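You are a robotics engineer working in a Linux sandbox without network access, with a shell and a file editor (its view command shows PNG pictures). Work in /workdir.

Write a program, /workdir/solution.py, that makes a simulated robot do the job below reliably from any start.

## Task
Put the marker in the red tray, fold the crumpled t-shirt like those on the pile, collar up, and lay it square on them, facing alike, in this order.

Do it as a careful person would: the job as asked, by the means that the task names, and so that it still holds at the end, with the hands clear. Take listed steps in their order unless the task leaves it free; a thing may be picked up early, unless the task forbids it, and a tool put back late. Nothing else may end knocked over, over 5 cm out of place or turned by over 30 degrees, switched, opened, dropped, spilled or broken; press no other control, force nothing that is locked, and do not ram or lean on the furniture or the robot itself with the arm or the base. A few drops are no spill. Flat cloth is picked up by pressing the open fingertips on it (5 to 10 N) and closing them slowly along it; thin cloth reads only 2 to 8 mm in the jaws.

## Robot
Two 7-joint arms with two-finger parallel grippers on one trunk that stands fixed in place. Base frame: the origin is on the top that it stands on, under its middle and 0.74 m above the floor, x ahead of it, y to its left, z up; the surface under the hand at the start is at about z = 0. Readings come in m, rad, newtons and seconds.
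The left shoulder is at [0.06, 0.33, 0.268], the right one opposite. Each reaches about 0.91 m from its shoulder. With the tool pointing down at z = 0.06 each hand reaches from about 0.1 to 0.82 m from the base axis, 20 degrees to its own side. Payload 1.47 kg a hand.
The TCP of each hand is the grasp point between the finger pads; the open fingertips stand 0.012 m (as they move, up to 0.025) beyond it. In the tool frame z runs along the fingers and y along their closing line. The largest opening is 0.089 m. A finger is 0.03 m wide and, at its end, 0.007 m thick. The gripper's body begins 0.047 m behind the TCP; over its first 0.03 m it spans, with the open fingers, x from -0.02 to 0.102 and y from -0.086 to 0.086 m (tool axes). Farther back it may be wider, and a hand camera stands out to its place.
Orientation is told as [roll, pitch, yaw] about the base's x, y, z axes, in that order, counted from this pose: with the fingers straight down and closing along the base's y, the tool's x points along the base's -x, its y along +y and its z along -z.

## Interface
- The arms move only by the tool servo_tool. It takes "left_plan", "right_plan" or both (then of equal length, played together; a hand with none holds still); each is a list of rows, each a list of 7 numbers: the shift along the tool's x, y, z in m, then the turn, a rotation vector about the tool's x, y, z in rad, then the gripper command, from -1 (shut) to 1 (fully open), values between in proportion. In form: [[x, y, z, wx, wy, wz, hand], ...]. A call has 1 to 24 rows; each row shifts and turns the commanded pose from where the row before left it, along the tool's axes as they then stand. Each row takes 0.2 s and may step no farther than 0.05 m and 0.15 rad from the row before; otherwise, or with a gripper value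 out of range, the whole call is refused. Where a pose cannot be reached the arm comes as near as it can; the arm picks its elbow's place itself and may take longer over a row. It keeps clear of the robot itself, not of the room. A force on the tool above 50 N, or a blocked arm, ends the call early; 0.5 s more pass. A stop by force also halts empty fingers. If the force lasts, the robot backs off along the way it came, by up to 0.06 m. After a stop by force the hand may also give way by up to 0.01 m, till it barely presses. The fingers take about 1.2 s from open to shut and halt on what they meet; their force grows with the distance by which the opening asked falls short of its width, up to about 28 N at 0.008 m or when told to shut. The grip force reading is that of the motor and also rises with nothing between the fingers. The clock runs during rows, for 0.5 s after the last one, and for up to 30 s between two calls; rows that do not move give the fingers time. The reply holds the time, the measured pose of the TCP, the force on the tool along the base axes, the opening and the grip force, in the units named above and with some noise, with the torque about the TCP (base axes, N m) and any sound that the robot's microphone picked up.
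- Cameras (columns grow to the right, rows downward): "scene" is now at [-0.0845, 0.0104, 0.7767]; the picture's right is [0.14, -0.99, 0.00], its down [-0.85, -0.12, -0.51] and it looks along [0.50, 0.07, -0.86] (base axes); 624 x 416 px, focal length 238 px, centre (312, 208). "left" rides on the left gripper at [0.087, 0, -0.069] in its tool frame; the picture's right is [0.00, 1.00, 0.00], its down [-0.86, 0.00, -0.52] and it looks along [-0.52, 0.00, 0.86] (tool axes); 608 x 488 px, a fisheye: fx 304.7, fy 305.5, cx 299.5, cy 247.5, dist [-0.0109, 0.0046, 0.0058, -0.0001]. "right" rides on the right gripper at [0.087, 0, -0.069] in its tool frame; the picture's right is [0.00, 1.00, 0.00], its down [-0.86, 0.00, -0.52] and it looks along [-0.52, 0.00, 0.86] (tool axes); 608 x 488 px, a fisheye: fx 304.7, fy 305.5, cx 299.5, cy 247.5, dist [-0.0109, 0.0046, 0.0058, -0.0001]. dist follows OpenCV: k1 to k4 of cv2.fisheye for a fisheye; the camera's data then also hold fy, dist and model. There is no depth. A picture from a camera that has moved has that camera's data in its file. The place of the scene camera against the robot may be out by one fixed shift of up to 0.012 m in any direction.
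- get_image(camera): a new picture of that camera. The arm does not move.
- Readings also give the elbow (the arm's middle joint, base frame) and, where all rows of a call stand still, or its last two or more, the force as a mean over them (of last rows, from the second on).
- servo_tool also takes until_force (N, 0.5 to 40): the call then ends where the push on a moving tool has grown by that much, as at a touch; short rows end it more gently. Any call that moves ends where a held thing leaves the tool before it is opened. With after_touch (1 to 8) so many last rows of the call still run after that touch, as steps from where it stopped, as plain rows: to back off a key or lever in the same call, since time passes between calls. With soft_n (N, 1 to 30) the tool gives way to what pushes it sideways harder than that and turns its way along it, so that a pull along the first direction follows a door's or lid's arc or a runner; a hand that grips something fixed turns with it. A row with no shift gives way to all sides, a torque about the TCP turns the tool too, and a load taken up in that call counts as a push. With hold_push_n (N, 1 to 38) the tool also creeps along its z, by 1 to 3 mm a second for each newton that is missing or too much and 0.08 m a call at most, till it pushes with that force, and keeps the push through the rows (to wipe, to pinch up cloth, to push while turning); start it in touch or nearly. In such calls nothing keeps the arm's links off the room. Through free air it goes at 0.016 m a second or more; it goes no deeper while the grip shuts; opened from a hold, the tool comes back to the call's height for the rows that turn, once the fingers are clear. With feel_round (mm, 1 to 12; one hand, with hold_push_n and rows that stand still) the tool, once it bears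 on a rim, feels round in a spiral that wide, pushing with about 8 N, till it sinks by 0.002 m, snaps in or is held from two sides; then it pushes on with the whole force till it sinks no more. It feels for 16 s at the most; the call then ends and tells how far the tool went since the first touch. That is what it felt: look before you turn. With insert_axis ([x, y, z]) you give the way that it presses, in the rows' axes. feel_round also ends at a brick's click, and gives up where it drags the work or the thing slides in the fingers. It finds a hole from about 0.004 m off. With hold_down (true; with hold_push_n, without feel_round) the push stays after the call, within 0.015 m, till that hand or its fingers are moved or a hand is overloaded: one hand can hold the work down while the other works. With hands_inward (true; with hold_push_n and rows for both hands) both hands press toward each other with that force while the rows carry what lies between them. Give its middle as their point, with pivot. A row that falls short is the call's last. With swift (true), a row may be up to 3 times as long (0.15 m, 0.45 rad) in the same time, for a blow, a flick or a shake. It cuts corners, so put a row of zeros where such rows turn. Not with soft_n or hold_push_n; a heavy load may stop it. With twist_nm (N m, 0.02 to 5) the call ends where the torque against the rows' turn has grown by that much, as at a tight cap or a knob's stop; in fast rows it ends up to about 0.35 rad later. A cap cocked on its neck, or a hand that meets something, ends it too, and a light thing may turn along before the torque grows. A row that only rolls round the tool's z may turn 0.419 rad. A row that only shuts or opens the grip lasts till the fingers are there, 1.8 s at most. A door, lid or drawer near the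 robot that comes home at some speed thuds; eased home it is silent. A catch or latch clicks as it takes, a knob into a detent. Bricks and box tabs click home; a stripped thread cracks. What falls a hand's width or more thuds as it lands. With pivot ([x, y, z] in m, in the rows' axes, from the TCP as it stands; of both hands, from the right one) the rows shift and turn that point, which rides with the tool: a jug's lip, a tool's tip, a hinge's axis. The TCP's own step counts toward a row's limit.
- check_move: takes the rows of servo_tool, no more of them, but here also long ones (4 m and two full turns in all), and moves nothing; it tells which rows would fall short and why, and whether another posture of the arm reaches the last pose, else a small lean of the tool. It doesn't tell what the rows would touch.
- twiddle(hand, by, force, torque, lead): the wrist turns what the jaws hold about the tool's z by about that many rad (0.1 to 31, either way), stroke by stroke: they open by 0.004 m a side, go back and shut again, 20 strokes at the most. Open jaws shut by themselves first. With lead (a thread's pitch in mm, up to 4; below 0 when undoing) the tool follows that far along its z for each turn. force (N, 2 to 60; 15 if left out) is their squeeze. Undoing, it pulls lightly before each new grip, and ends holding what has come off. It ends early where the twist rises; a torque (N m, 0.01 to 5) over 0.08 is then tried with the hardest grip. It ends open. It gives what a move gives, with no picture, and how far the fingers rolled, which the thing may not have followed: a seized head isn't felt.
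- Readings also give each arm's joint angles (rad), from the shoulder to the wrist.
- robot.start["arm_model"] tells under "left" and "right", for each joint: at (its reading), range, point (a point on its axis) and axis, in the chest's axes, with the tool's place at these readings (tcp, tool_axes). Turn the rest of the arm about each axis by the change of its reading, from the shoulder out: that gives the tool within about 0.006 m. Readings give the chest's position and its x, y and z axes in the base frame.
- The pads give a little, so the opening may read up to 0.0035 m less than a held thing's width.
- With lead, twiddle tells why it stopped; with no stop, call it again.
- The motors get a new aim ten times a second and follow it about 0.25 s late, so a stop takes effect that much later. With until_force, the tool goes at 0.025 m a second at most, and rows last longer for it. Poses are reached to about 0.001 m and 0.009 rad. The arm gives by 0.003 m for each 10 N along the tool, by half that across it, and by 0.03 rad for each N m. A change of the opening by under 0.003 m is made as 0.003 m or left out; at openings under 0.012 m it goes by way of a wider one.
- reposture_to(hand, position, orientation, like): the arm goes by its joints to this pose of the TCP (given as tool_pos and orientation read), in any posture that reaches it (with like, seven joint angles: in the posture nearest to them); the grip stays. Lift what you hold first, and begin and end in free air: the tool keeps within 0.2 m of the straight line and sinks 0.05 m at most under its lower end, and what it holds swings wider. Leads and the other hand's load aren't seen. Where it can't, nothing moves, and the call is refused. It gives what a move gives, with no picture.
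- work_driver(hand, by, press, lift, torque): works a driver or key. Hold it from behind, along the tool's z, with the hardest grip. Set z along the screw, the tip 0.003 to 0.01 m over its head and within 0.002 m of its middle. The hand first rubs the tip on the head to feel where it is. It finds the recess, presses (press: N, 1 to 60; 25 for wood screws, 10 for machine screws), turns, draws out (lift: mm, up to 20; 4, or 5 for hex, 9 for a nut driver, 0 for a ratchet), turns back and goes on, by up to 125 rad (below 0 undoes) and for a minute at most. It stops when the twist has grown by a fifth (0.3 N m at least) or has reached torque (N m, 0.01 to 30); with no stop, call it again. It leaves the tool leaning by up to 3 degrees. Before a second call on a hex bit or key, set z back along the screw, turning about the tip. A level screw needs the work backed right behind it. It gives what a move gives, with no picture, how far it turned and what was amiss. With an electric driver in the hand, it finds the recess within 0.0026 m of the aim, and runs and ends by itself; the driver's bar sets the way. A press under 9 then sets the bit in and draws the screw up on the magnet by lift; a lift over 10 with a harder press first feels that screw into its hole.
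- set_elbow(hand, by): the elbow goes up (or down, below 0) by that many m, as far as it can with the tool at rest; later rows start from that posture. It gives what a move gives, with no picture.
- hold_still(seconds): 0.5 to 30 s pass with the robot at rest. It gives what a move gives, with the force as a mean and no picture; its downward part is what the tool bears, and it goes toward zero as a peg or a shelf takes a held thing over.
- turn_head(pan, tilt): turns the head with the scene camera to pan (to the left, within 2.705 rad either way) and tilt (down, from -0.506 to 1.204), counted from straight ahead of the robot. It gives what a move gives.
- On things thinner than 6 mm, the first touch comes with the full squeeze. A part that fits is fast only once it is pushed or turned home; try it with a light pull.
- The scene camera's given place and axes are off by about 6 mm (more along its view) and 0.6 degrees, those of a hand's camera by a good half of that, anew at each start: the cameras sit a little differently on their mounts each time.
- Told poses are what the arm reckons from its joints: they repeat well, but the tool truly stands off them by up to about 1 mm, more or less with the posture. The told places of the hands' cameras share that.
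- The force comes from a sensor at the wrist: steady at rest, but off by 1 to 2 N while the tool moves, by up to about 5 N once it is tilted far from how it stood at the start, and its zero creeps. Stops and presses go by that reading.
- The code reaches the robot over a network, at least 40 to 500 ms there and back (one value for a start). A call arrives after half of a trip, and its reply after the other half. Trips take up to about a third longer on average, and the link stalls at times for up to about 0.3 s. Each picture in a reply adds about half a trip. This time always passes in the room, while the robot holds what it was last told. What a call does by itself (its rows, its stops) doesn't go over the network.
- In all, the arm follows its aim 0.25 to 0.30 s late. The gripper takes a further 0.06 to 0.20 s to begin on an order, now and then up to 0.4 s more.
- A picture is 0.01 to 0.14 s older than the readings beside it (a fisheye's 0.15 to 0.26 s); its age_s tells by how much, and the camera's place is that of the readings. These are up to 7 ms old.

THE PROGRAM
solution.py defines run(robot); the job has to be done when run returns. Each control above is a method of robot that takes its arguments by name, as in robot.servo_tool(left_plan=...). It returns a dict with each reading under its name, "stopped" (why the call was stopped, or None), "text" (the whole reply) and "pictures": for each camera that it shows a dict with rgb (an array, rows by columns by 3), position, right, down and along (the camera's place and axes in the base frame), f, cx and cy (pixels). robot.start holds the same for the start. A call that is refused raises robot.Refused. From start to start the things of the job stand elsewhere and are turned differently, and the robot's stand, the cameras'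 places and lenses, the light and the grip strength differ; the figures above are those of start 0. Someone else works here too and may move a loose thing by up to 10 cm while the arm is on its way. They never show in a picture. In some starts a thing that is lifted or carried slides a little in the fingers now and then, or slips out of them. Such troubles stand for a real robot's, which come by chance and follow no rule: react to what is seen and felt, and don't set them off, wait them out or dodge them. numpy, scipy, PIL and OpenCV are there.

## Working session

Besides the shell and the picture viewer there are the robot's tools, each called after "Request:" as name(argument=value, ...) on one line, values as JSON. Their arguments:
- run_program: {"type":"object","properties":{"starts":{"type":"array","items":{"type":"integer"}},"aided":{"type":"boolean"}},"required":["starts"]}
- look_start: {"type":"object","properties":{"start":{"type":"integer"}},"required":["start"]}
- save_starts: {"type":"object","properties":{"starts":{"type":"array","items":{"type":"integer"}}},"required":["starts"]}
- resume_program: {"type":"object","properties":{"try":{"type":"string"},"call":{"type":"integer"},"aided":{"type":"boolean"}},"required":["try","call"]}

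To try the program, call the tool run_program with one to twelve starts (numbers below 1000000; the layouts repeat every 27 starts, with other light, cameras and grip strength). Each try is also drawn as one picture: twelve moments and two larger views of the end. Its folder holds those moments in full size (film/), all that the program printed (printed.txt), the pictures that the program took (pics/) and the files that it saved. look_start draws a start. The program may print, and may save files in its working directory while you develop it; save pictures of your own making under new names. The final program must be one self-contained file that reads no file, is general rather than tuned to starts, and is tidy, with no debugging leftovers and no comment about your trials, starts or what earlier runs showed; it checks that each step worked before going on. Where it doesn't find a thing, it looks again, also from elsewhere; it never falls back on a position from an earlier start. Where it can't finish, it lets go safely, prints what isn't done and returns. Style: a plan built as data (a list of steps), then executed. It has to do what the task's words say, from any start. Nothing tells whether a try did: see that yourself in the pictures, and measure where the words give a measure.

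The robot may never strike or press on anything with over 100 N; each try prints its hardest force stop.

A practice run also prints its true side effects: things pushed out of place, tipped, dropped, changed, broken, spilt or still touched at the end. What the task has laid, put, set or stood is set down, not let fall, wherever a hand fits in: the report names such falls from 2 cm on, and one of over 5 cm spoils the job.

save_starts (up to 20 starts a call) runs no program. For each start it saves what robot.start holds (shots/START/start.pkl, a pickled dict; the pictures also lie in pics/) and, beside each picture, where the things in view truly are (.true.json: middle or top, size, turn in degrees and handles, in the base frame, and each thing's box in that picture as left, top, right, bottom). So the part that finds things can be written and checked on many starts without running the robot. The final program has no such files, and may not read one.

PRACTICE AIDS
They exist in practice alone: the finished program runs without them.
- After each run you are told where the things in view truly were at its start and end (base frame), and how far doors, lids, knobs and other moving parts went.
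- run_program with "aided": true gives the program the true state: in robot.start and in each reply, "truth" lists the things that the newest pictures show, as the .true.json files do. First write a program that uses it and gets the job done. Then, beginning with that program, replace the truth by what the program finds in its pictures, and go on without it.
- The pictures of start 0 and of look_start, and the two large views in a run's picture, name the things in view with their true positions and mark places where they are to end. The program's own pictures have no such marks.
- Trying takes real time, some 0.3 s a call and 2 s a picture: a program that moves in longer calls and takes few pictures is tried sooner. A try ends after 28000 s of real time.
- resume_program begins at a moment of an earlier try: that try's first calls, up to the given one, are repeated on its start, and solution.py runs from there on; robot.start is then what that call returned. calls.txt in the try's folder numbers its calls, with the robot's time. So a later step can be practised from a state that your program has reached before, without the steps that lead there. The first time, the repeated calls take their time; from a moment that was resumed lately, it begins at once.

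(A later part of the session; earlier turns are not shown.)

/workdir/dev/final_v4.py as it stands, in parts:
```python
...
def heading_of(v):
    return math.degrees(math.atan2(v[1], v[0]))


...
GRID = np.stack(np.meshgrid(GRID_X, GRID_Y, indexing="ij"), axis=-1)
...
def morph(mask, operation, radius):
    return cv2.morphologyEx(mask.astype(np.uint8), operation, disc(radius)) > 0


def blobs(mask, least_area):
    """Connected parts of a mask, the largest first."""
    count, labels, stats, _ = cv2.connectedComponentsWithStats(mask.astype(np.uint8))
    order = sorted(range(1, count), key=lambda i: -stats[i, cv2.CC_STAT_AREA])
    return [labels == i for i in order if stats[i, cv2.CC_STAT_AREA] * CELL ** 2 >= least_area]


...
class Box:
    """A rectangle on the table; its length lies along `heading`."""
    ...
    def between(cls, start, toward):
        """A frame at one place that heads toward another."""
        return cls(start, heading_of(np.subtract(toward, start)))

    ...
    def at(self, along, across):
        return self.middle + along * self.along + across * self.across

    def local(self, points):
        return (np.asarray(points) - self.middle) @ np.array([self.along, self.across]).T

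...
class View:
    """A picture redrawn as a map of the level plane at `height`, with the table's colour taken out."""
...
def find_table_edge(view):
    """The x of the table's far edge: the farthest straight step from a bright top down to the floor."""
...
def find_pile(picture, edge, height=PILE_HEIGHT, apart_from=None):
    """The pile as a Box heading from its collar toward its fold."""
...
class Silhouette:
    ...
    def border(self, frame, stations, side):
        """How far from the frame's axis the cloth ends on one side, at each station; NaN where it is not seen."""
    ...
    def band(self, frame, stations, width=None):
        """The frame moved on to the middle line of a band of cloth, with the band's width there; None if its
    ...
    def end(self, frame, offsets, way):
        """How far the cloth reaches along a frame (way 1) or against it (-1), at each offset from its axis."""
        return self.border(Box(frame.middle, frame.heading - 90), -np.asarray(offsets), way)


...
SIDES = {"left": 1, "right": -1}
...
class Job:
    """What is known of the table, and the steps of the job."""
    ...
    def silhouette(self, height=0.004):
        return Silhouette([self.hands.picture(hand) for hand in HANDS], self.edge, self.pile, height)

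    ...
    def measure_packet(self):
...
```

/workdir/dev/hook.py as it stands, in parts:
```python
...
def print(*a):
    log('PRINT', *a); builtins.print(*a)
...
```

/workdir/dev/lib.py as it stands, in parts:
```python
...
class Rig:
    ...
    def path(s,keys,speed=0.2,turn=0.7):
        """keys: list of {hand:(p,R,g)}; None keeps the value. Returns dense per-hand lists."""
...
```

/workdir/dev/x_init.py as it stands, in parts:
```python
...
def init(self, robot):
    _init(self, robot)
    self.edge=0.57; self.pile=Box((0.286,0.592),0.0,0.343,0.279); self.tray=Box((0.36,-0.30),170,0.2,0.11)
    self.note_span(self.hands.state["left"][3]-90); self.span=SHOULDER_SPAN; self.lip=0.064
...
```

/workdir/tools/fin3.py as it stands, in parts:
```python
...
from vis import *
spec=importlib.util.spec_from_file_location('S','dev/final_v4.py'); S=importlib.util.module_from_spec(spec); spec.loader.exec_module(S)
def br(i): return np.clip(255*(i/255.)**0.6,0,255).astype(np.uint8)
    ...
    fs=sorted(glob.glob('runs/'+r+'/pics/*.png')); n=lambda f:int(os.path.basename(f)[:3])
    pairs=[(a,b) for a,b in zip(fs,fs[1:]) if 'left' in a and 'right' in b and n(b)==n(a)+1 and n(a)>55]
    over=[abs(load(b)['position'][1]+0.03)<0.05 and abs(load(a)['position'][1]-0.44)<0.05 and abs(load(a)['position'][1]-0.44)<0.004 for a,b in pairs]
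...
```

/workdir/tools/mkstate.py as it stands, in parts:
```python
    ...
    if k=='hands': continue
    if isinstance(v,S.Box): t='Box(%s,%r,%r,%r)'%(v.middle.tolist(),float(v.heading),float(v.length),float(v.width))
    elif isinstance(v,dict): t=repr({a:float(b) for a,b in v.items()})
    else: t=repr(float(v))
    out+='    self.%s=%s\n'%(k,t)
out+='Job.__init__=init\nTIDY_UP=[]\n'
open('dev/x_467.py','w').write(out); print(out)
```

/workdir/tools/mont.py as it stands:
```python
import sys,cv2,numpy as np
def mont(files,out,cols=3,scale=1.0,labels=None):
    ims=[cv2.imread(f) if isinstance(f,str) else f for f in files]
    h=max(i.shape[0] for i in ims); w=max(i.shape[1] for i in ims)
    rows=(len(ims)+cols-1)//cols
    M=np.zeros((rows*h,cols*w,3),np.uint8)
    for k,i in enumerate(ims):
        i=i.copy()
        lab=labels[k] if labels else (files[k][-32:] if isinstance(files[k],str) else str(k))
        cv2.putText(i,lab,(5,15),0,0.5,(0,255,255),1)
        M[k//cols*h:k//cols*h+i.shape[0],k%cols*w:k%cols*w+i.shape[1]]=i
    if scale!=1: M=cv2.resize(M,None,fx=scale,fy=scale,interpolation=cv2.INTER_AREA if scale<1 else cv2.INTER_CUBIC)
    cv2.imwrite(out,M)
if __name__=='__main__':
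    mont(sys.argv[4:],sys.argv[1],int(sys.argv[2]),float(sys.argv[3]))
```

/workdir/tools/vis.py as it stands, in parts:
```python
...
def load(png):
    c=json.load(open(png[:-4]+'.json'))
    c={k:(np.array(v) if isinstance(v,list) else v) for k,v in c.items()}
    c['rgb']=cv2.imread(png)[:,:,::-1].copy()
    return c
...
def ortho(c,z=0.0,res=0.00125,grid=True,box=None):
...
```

View /workdir/v/m1.png

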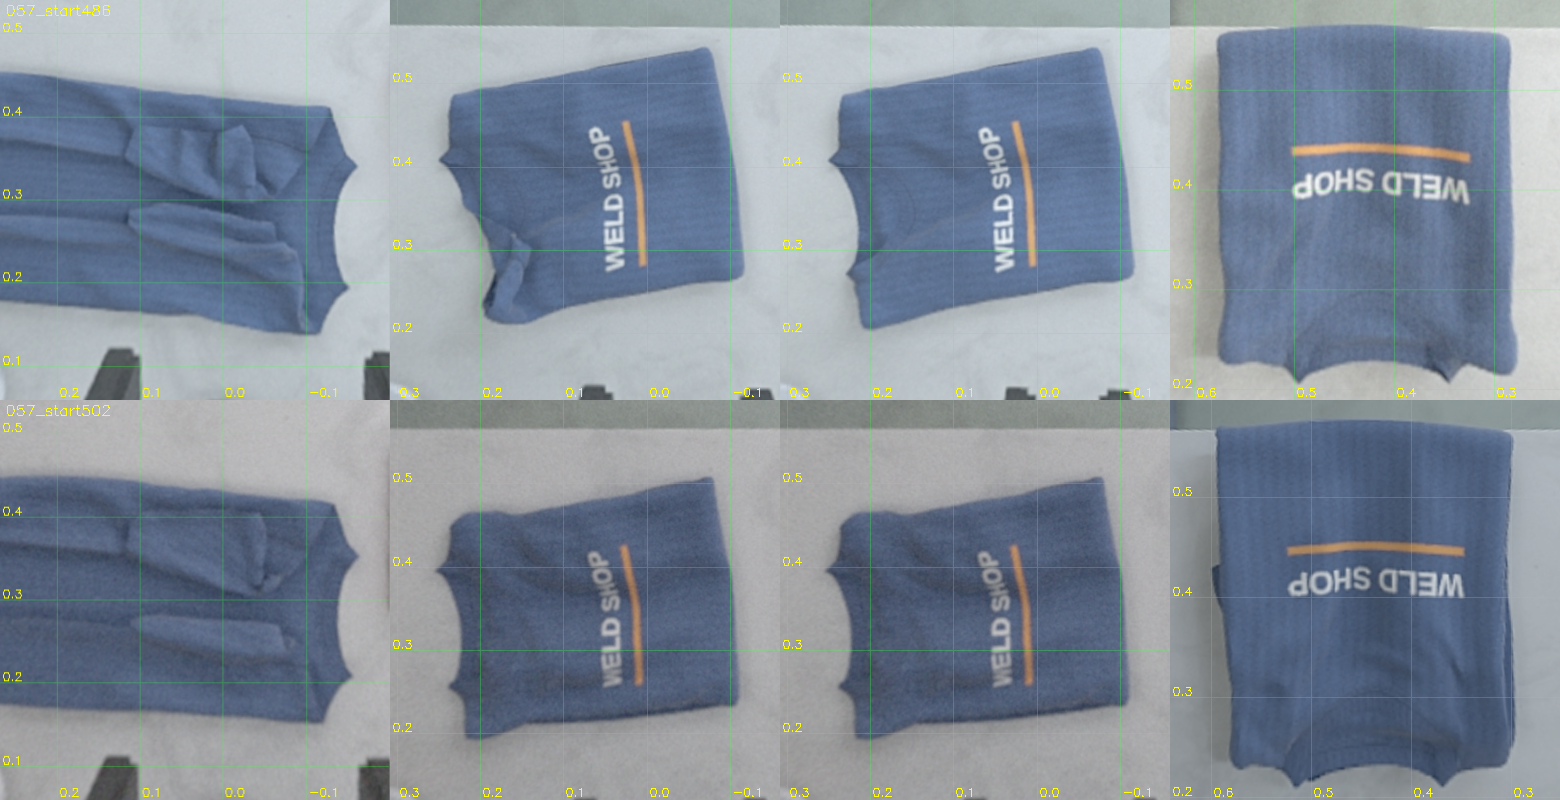

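Request:
run_program(starts=[489,498])

```text
start 489: the program ran to its end; ended at 289 s after 127 calls; force stops 0; side effects: none; picture: runs/058_start489/film.png
truly, at the start (base frame, m): marker middle [0.532, 0.411, 0.01], turned 82.0 degrees; red tray top [0.299, -0.256, 0.004], turned 89.0 degrees; blue work t-shirt middle [0.352, 0.154, 0.02], its own corners (two of the hem, then the upper outer ends) [[0.428, -0.099, 0.01], [0.367, 0.095, 0.001], [0.333, 0.195, 0.02], [0.362, -0.111, 0.006]], the middle of its top edge [0.324, 0.108, 0.002], 25% lying open; folded blue t-shirt middle [0.277, 0.589, 0.029], turned 91.0 degrees; red tray middle [0.299, -0.256, 0.013], turned 89.0 degrees; folded blue t-shirt middle [0.271, 0.583, 0.01], turned 89.0 degrees
truly, at the end (base frame, m): marker middle [0.307, -0.255, 0.014], turned 178.0 degrees; red tray top [0.299, -0.256, 0.004], turned 89.0 degrees; blue work t-shirt middle [0.289, 0.58, 0.053], its own corners (two of the hem, then the upper outer ends) [[0.172, 0.518, 0.045], [0.164, 0.639, 0.049], [0.24, 0.668, 0.053], [0.222, 0.495, 0.049]], the middle of its top edge [0.114, 0.575, 0.041], 27% lying open; red tray middle [0.299, -0.256, 0.013], turned 89.0 degrees; folded blue t-shirt middle [0.267, 0.597, 0.029], turned 93.0 degrees; folded blue t-shirt middle [0.265, 0.593, 0.01], turned 90.0 degrees
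Done: the marker is in the tray, and the shirt lies folded on the pile.

start 498: the program ran to its end; ended at 318 s after 133 calls; force stops 0; side effects: none; picture: runs/058_start498/film.png
truly, at the start (base frame, m): marker middle [0.548, 0.505, 0.01], turned 94.0 degrees; red tray top [0.48, -0.209, 0.004], turned 105.0 degrees; blue work t-shirt middle [0.402, 0.204, 0.02], its own corners (two of the hem, then the upper outer ends) [[0.478, -0.049, 0.01], [0.417, 0.145, 0.001], [0.383, 0.245, 0.02], [0.412, -0.061, 0.006]], the middle of its top edge [0.374, 0.158, 0.002], 25% lying open; folded blue t-shirt middle [0.326, 0.639, 0.029], turned 91.0 degrees; folded blue t-shirt middle [0.321, 0.633, 0.01], turned 89.0 degrees; red tray middle [0.48, -0.209, 0.013], turned 105.0 degrees
truly, at the end (base frame, m): marker middle [0.485, -0.202, 0.014], turned -164.0 degrees; red tray top [0.478, -0.205, 0.004], turned 105.0 degrees; blue work t-shirt middle [0.334, 0.638, 0.054], its own corners (two of the hem, then the upper outer ends) [[0.198, 0.587, 0.044], [0.216, 0.669, 0.052], [0.308, 0.707, 0.048], [0.255, 0.581, 0.05]], the middle of its top edge [0.167, 0.648, 0.041], 26% lying open; red tray middle [0.478, -0.205, 0.013], turned 105.0 degrees; folded blue t-shirt middle [0.324, 0.646, 0.029], turned 92.0 degrees; folded blue t-shirt middle [0.319, 0.643, 0.01], turned 89.0 degrees
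Done: the marker is in the tray, and the shirt lies folded on the pile.
```

```bash
cd /workdir && python3 tools/fin3.py 058_start489 058_start498
```

```text
058_start489 skims 0 pile 0.342 x 0.278, stack 0.342 x 0.284 heading -0.8 print [ 0.05  -0.015] -1.2Traceback (most recent call last):
  File "/workdir/tools/fin3.py", line 11, in <module>
    k=[i for i,(a,b) in enumerate(pairs) if load(a)['position'][1]<0.1][0]
      ~~~~~~~~~~~~~~~~~~~~~~~~~~~~~~~~~~~~~~~~~~~~~~~~~~~~~~~~~~~~~~~~~^^^
IndexError: list index out of range
```

View /workdir/v/m1.png

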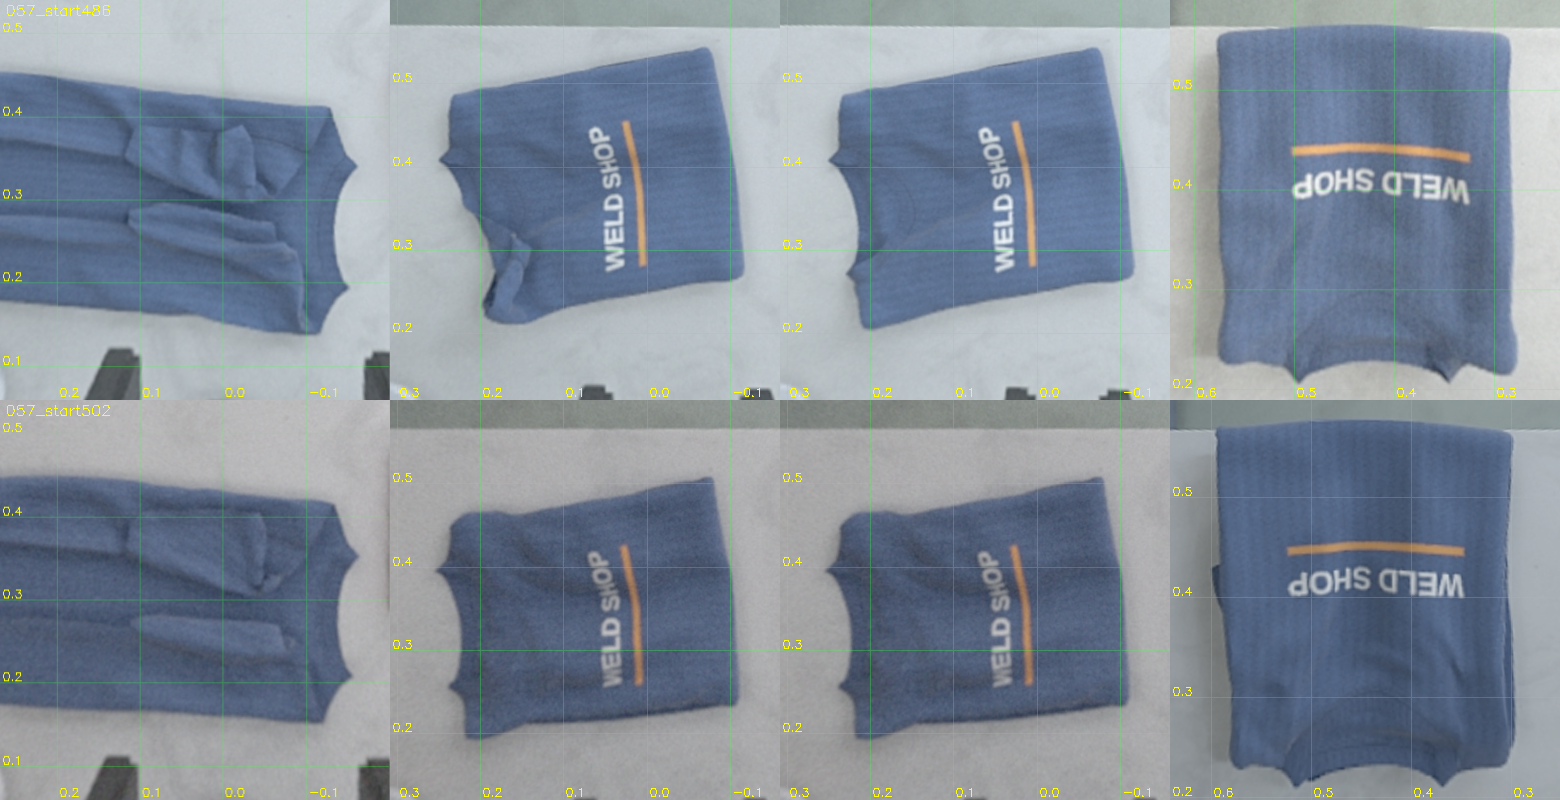

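```bash
cd /workdir && ls runs/058_start498/pics | grep png | tr '\n' ' '; sed -i "s/and n(b)==n(a)+1 and n(a)>55/and n(b)<=n(a)+2 and n(a)>55/; s/if load(a)\['position'\]\[1\]<0.1\]/if load(a)['position'][1]<0.2]/" tools/fin3.py; python3 tools/fin3.py 058_start489 058_start498
```

```text
000_left.png 000_right.png 000_scene.png 004_left.png 005_right.png 007_left.png 010_left.png 011_left.png 019_right.png 025_left.png 028_left.png 031_right.png 040_right.png 043_right.png 044_left.png 059_left.png 073_right.png 080_left.png 081_right.png 094_left.png 095_right.png 102_left.png 104_right.png 110_left.png 111_right.png 116_left.png 117_right.png 119_left.png 127_left.png 128_left.png 129_right.png 139_scene.png 148_left.png 150_right.png 158_right.png 166_left.png 058_start489 skims 0 pile 0.342 x 0.278, stack 0.342 x 0.284 heading -0.8 print [ 0.05  -0.015] -1.2
058_start498 skims 1 pile 0.338 x 0.276, stack 0.336 x 0.272 heading 0.0 print [ 0.049 -0.005] -2.2
```

View /workdir/v/m1.png

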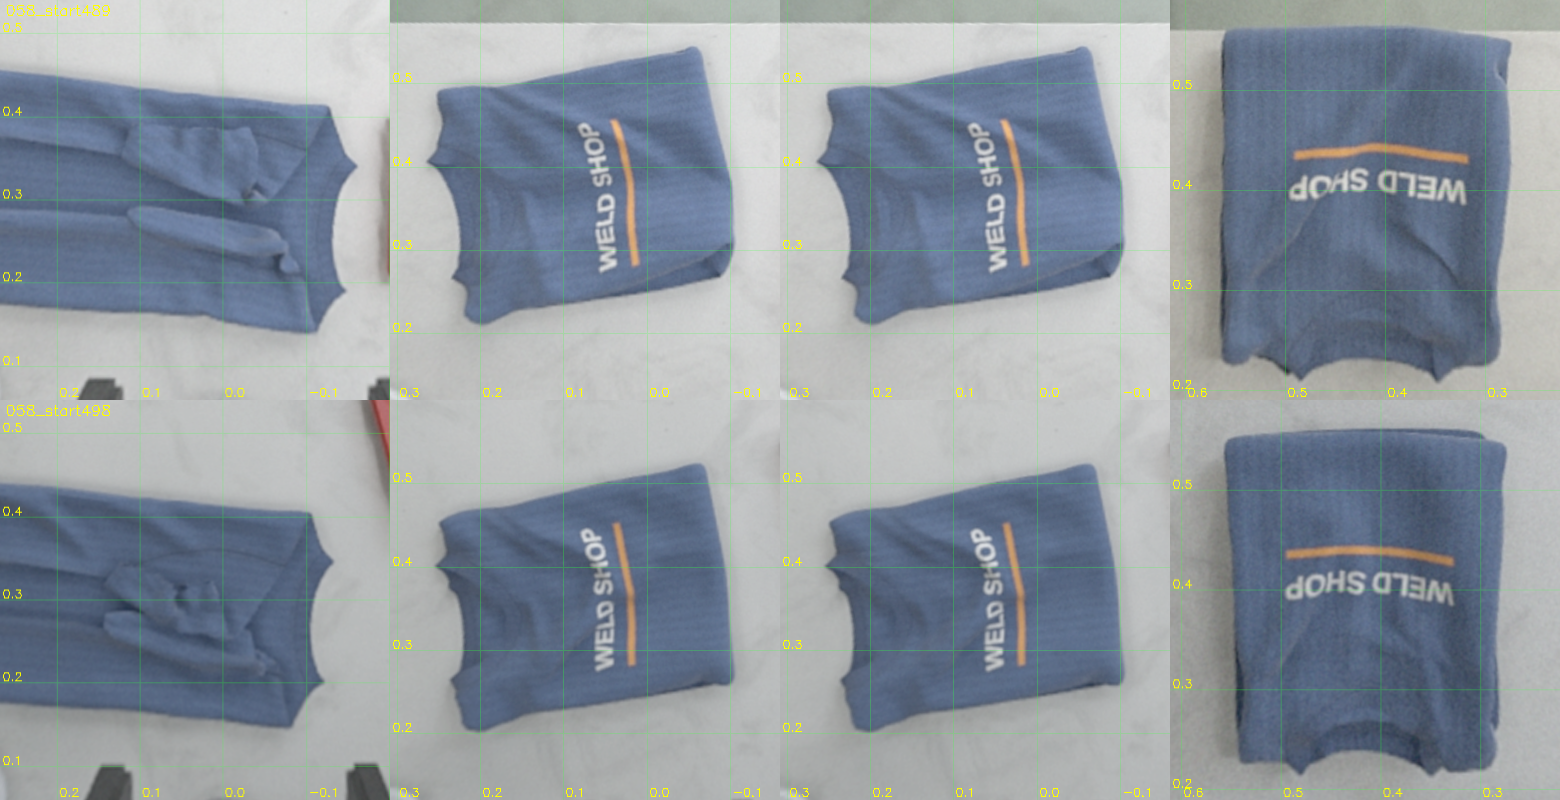

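Request:
run_program(starts=[506,509])

```text
start 506: the program ran to its end; ended at 341 s after 152 calls; force stops 0; side effects: none; picture: runs/059_start506/film.png
truly, at the start (base frame, m): marker middle [0.407, 0.469, 0.01], turned 81.0 degrees; red tray top [0.278, -0.213, 0.004], turned 106.0 degrees; blue work t-shirt middle [0.252, 0.154, 0.02], its own corners (two of the hem, then the upper outer ends) [[0.328, -0.099, 0.01], [0.267, 0.095, 0.001], [0.233, 0.195, 0.02], [0.262, -0.111, 0.006]], the middle of its top edge [0.224, 0.108, 0.002], 25% lying open; folded blue t-shirt middle [0.177, 0.589, 0.029], turned 91.0 degrees; folded blue t-shirt middle [0.171, 0.583, 0.01], turned 89.0 degrees; red tray middle [0.278, -0.213, 0.013], turned 106.0 degrees
truly, at the end (base frame, m): marker middle [0.276, -0.221, 0.014], turned -165.0 degrees; red tray top [0.277, -0.213, 0.004], turned 105.0 degrees; blue work t-shirt middle [0.209, 0.592, 0.055], its own corners (two of the hem, then the upper outer ends) [[0.109, 0.531, 0.046], [0.122, 0.674, 0.047], [0.171, 0.676, 0.05], [0.187, 0.537, 0.053]], the middle of its top edge [0.031, 0.582, 0.041], 28% lying open; red tray middle [0.277, -0.213, 0.013], turned 105.0 degrees; folded blue t-shirt middle [0.179, 0.606, 0.029], turned 92.0 degrees
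Could not see that it lies square: the shirt does not lie square on the pile.
Not done: see that it lies square.

start 509: the program ran to its end; ended at 268 s after 125 calls; force stops 0; side effects: none; picture: runs/059_start509/film.png
truly, at the start (base frame, m): marker middle [0.589, 0.327, 0.01], turned 90.0 degrees; red tray top [0.431, -0.306, 0.004], turned 82.0 degrees; blue work t-shirt middle [0.402, 0.104, 0.02], its own corners (two of the hem, then the upper outer ends) [[0.478, -0.149, 0.01], [0.417, 0.045, 0.001], [0.383, 0.145, 0.02], [0.412, -0.161, 0.006]], the middle of its top edge [0.374, 0.058, 0.002], 25% lying open; folded blue t-shirt middle [0.327, 0.539, 0.029], turned 91.0 degrees; folded blue t-shirt middle [0.321, 0.533, 0.01], turned 89.0 degrees; red tray middle [0.431, -0.306, 0.013], turned 82.0 degrees
truly, at the end (base frame, m): marker middle [0.442, -0.303, 0.014], turned 173.0 degrees; red tray top [0.431, -0.306, 0.004], turned 82.0 degrees; blue work t-shirt middle [0.341, 0.529, 0.053], its own corners (two of the hem, then the upper outer ends) [[0.205, 0.466, 0.049], [0.212, 0.563, 0.049], [0.273, 0.613, 0.049], [0.346, 0.491, 0.045]], the middle of its top edge [0.167, 0.522, 0.041], 28% lying open; red tray middle [0.431, -0.306, 0.013], turned 82.0 degrees; folded blue t-shirt middle [0.33, 0.543, 0.029], turned 93.0 degrees; folded blue t-shirt middle [0.324, 0.538, 0.01], turned 90.0 degrees
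Done: the marker is in the tray, and the shirt lies folded on the pile.
```

```bash
cd /workdir && python3 tools/fin3.py 059_start506 059_start509
```

```text
059_start506 skims 0 pile 0.335 x 0.274, stack 0.347 x 0.289 heading -1.2 print [ 0.039 -0.037] -4.2
059_start509 skims 1 pile 0.346 x 0.276, stack 0.351 x 0.296 heading 0.0 print [ 0.047 -0.001] 1.3
```

View /workdir/v/m1.png

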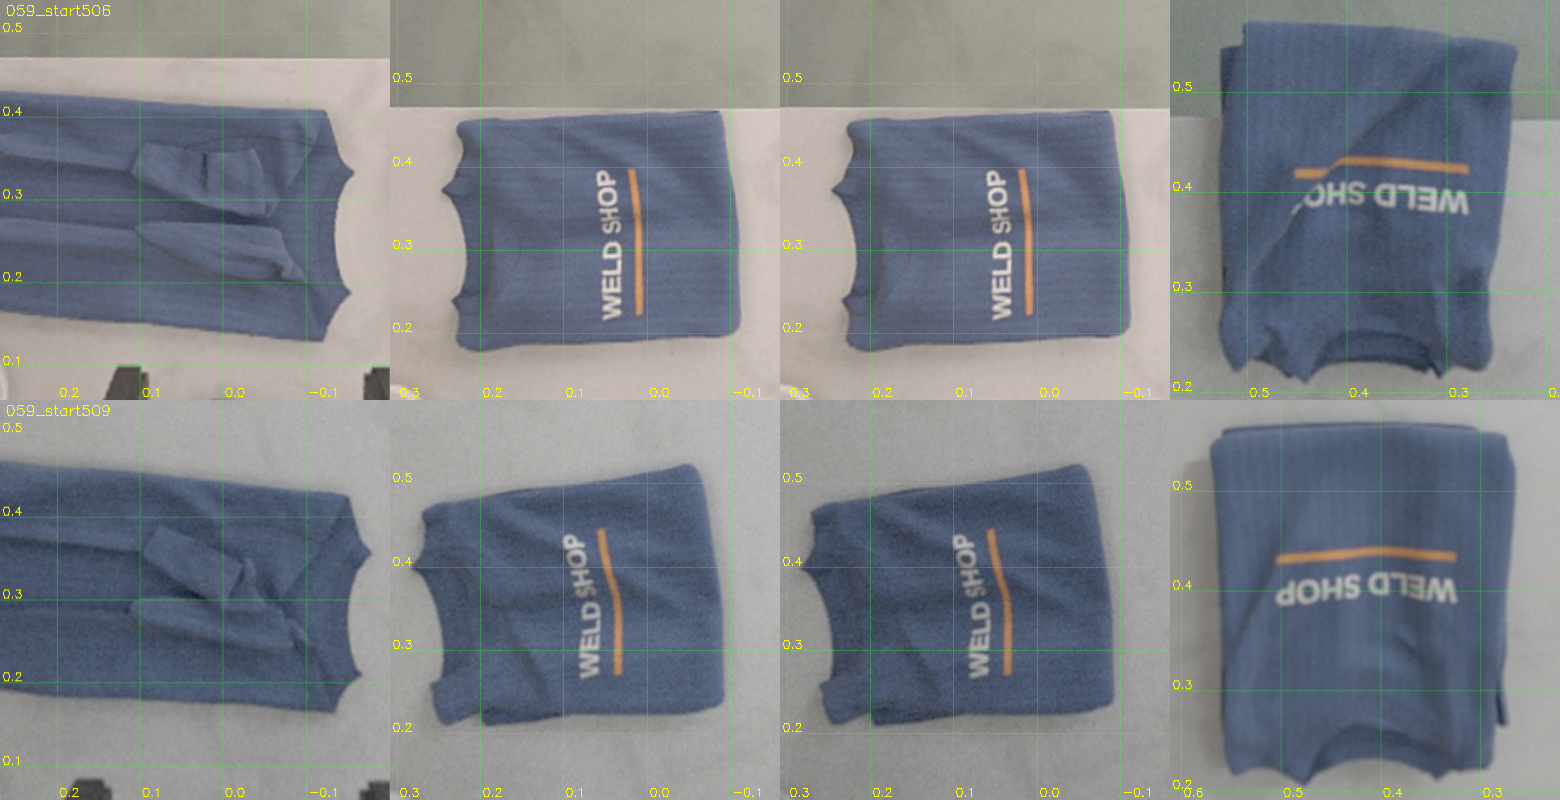

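```bash
cd /workdir && ls runs/059_start506/pics | grep png | tr '\n' ' '; sed -n 84,135p runs/059_start506/calls.txt | tr '\n' ';'; ls runs/059_start506/film; python3 - <<'E'
import sys,glob; sys.path.insert(0,'tools')
from vis import *
def br(i): return np.clip(255*(i/255.)**0.6,0,255).astype(np.uint8)
fs=sorted(glob.glob('runs/059_start506/pics/*.png')); n=lambda f:int(os.path.basename(f)[:3])
sc=[i for i,f in enumerate(fs) if 'scene' in f][-1]
pairs=[(a,b) for a,b in zip(fs,fs[1:]) if 'left' in a and 'right' in b and n(b)<=n(a)+2 and n(a)>55]
k=[i for i,(a,b) in enumerate(pairs) if load(a)['position'][1]<0.2][0]
ims=[];lab=[]
for f in (*pairs[k],fs[sc-2],fs[sc-1],fs[sc]):
    p=load(f); im=p['rgb'][60:360,100:550,::-1] if 'scene' in f else ortho(p,0.012,res=0.001,box=[0.1,0.62,-0.2,0.58])
    ims.append(cv2.resize(br(im),(780,520))); lab.append(os.path.basename(f))
mont(ims,'v/m1.png',2,1,labels=lab)
E
```

```text
000_left.png 000_right.png 000_scene.png 004_left.png 005_right.png 007_left.png 010_left.png 011_left.png 019_right.png 025_left.png 028_left.png 030_right.png 039_right.png 042_right.png 043_left.png 058_left.png 072_right.png 079_left.png 080_right.png 091_left.png 092_right.png 103_left.png 104_right.png 111_left.png 112_right.png 119_left.png 120_right.png 122_left.png 130_left.png 139_left.png 140_left.png 141_right.png 150_scene.png 159_left.png 163_right.png 171_right.png 179_left.png 187_left.png 84 192.7 s servo_tool;85 196.3 s servo_tool;86 196.5 s get_image;87 196.9 s get_image;88 201.4 s servo_tool;89 202.8 s servo_tool;90 204.8 s servo_tool;91 208.7 s servo_tool;92 209.0 s get_image;93 209.4 s get_image;94 211.3 s servo_tool;95 211.6 s get_image;96 213.6 s reposture_to;97 216.2 s servo_tool;98 218.9 s servo_tool;99 221.7 s servo_tool;100 223.8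 s servo_tool;101 227.2 s servo_tool;102 227.4 s get_image;103 231.2 s reposture_to;104 233.6 s servo_tool;105 236.2 s servo_tool;106 240.5 s servo_tool;107 242.7 s servo_tool;108 246.0 s servo_tool;109 246.3 s get_image;110 246.9 s get_image;111 247.3 s get_image;112 249.3 s servo_tool;113 253.7 s servo_tool;114 256.1 s servo_tool;115 258.5 s servo_tool;116 260.5 s servo_tool;117 262.1 s servo_tool;118 265.7 s servo_tool;119 265.9 s get_image;120 271.0 s servo_tool;121 274.3 s servo_tool;122 277.2 s servo_tool;123 279.8 s servo_tool;124 283.5 s servo_tool;125 287.3 s servo_tool;126 288.5 s servo_tool;127 288.7 s get_image;128 290.1 s servo_tool;129 291.3 s servo_tool;130 293.4 s servo_tool;131 293.7 s get_image;132 296.4 s reposture_to;133 298.6 s servo_tool;134 301.2 s servo_tool;135 303.6 s servo_tool;00_0s.png
01_20s.png
02_47s.png
03_67s.png
04_86s.png
05_116s.png
06_138s.png
07_176s.png
08_209s.png
09_246s.png
10_299s.png
11_341s.png
```

View /workdir/v/m1.png

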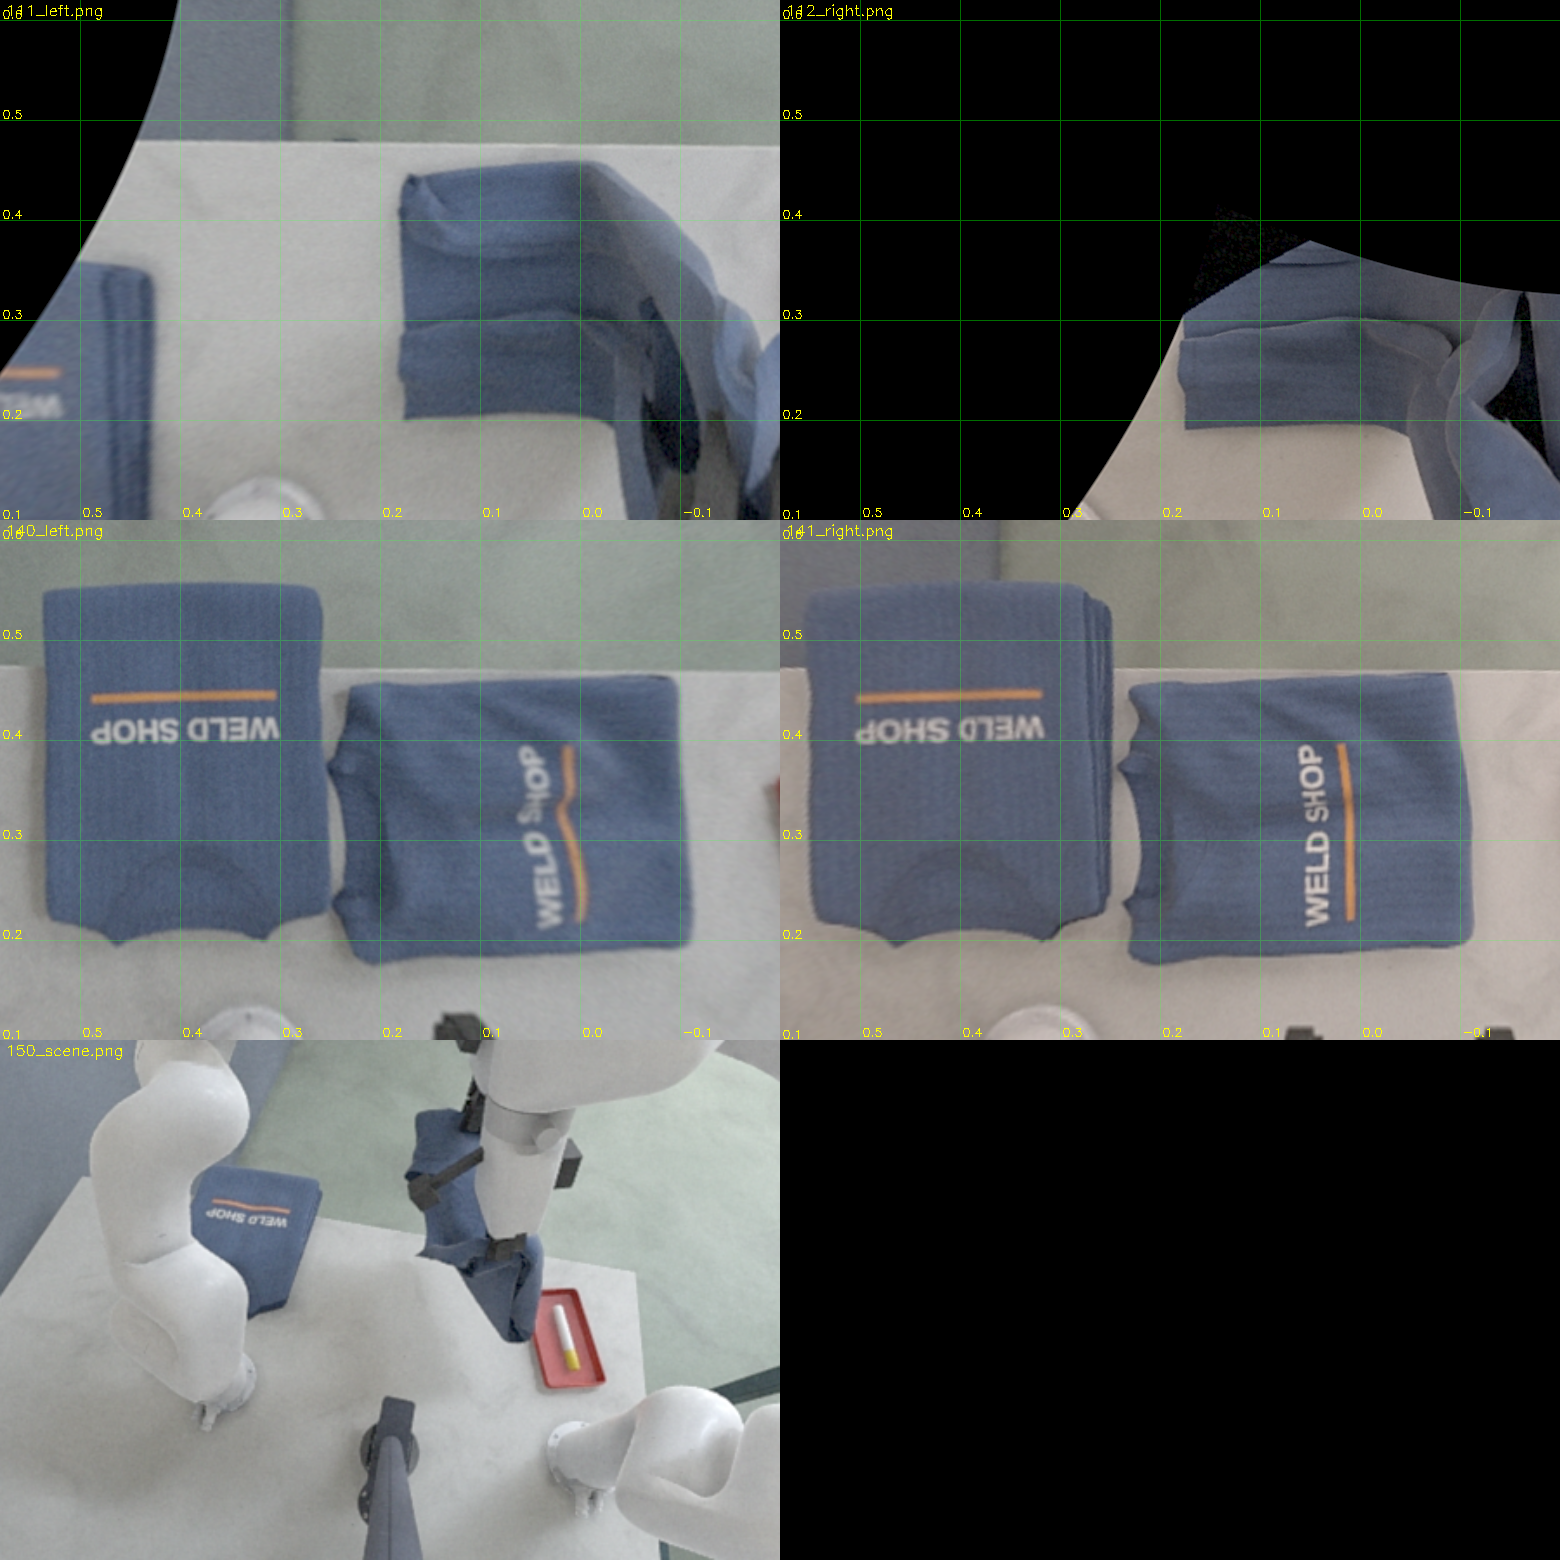

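```bash
cd /workdir && cat > tools/excess.py <<'E'
import sys,glob,importlib.util; sys.path.insert(0,'tools')
from vis import *
spec=importlib.util.spec_from_file_location('S','dev/final_v4.py'); S=importlib.util.module_from_spec(spec); spec.loader.exec_module(S)
for r in sys.argv[1:]:
    fs=sorted(glob.glob('runs/'+r+'/pics/*.png')); n=lambda f:int(os.path.basename(f)[:3])
    lefts=[f for f in fs if 'left' in f]
    edge=S.find_table_edge(S.View(load(lefts[1]))); pile0=S.find_pile(load(lefts[1]),edge)
    pairs=[(a,b) for a,b in zip(fs,fs[1:]) if 'left' in a and 'right' in b and n(b)<=n(a)+2 and n(a)>55]
    k=[i for i,(a,b) in enumerate(pairs) if load(a)['position'][1]<0.1][0]
    sc=[n(f) for f in fs if 'scene' in f][-1]
    pk=[p for p in pairs[k+1:] if abs(load(p[1])['position'][1]+0.03)<0.05 and abs(load(p[0])['position'][1]-0.44)<0.004 and n(p[1])==n(p[0])+1]
    tk=[p for p in pairs[k+1:] if n(p[0])<sc][-1]
    pk=[p for p in pk if p!=tk]
    job=S.Job.__new__(S.Job); job.edge=edge; job.pile=pile0; job.packet=None
    class H:
        def picture(s,h): return load(s.p[h=='right'])
    job.hands=H(); job.hands.p=pairs[k]
    tips=[]
    for f in pairs[k]:
        p=load(f); pos,al,dn=(np.array(p[x]) for x in ('position','along','down'))
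        x=-0.52*al-0.86*dn; z=0.86*al-0.52*dn; tips.append(pos-0.087*x+0.094*z)
    held=np.mean(tips,axis=0)[:2]
    seen=job.silhouette(0.008)
    lying = S.blobs(S.morph(seen.cloth & (S.GRID[..., 1] > held[1] + 0.16), cv2.MORPH_OPEN, 0.02), 0.02)
    rough = S.Box.between(held, S.GRID[lying[0]].mean(axis=0))
    reach = np.percentile(rough.local(S.GRID[lying[0]])[:, 0], 97)
    lower = seen.band(S.Box(rough.at(reach - 0.05, 0), rough.heading), np.arange(-0.07, 0.02, 0.008))
    axis = S.Box(lower.middle, S.heading_of(lower.middle - held))
    ends = seen.end(axis, np.arange(-0.09, 0.091, 0.01), 1)
    job.hem = S.Box(axis.at(np.nanmedian(ends), 0), axis.heading, width=lower.width)
    for p in pk: job.hands.p=p; job.measure_packet()
    after=[f for f in lefts if n(f)>n(pk[-1][1])]
    job.pile_home=S.find_pile(load(after[0]),edge+0.15,S.PILE_HEIGHT,job.packet)
    job.pile=S.find_pile(load([f for f in after if n(f)<n(tk[0])][-1]),edge+0.15,S.PILE_HEIGHT,job.packet)
    job.hands.p=tk; seen=job.silhouette(0.012); P=job.packet
    station = max(S.HEM_TO_COLLAR, 2 * P.length - S.BOTH_HALVES) + 0.027 - P.length / 2
    b={h:np.nanmax(seen.border(P, station + np.array([-0.012, 0.0, 0.012]), s)) for h,s in S.SIDES.items()}
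    hemside={h:b[h]-(s*P.local(lower.middle)[1]+lower.width/2) for h,s in S.SIDES.items()}
    print(r,'hem %.0f'%(1000*lower.width),'outline %.0f'%(1000*sum(b.values())),'excess %.0f'%(1000*(sum(b.values())-lower.width)),'by side',{h:round(1000*v) for h,v in hemside.items()},'ledges',{h:round(1000*v) for h,v in job.ledges.items()},'hem to grip %.0f'%(1000*(station-P.local(job.hem.middle)[0])))
    out='\nFIRST_STEP="take_packet"; FIRST_CALL=109\n_init=Job.__init__\ndef init(self, robot):\n    _init(self, robot)\n'
    for k,v in vars(job).items():
        if k=='hands': continue
        if isinstance(v,S.Box): t='Box(%s,%r,%r,%r)'%(v.middle.tolist(),float(v.heading),float(v.length),float(v.width))
        elif isinstance(v,dict): t=repr({a:float(b) for a,b in v.items()})
        else: t=repr(float(v))
        out+='    self.%s=%s\n'%(k,t)
    open('dev/x_%s.py'%r[-3:],'w').write(out+'Job.__init__=init\nTIDY_UP=[]\n')
E
python3 tools/excess.py 049_start405 049_start419 054_start438 054_start443 055_start463 055_start467 057_start486 057_start502 058_start489 058_start498 059_start509 059_start506; cat dev/x_506.py
```

```text
049_start405 hem 261 outline 276 excess 15 by side {'left': 9, 'right': 6} ledges {'left': 0, 'right': 8} hem to grip 39
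049_start419 hem 259 outline 264 excess 5 by side {'left': 4, 'right': 0} ledges {'left': 0, 'right': 0} hem to grip 29
054_start438 hem 264 outline 277 excess 13 by side {'left': 9, 'right': 4} ledges {'left': 2, 'right': -4} hem to grip 47
054_start443 hem 257 outline 258 excess 1 by side {'left': 4, 'right': -2} ledges {'left': -6, 'right': 7} hem to grip 36
055_start463 hem 264 outline 272 excess 9 by side {'left': 9, 'right': -1} ledges {'left': -5, 'right': -3} hem to grip 31
055_start467 hem 294 outline 282 excess -12 by side {'left': -10, 'right': -2} ledges {'left': -9, 'right': 25} hem to grip 50
057_start486 hem 255 outline 281 excess 26 by side {'left': 11, 'right': 15} ledges {'left': 26, 'right': -5} hem to grip 31
057_start502 hem 250 outline 263 excess 13 by side {'left': 15, 'right': -2} ledges {'left': 9, 'right': -11} hem to grip 33
058_start489 hem 255 outline 272 excess 17 by side {'left': 14, 'right': 3} ledges {'left': 2, 'right': -8} hem to grip 34
058_start498 hem 228 outline 254 excess 26 by side {'left': 20, 'right': 6} ledges {'left': 10, 'right': -9} hem to grip 36
059_start509 hem 267 outline 280 excess 13 by side {'left': 10, 'right': 3} ledges {'left': 15, 'right': 5} hem to grip 38
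059_start506 hem 258 outline 273 excess 15 by side {'left': 7, 'right': 8} ledges {'left': 2, 'right': -6} hem to grip 31

FIRST_STEP="take_packet"; FIRST_CALL=109
_init=Job.__init__
def init(self, robot):
    _init(self, robot)
    self.edge=0.469641773141255
    self.pile=Box([0.38288670623913446, 0.393907619561279],0.7440592050552368,0.3395393674313058,0.2734834312826596)
    self.packet=Box([0.3213243337701829, 0.07230819191107733],-89.4792335074706,0.36385,0.26927083333333335)
    self.hem=Box([0.32458976253673005, 0.18038574960869477],87.26727567249827,0.0,0.2579375)
    self.ledges={'left': 0.0020000000000000018, 'right': -0.006000000000000005}
    self.from_print=Box([-0.05999467759120588, 0.014022986651186873],-2.176293443003985,0.0,0.0)
    self.collar_reach=0.23025122581920596
    self.pile_home=Box([0.18907500000000027, 0.589000000000001],0.0,0.3378500000000003,0.27000000000000024)
Job.__init__=init
TIDY_UP=[]
```

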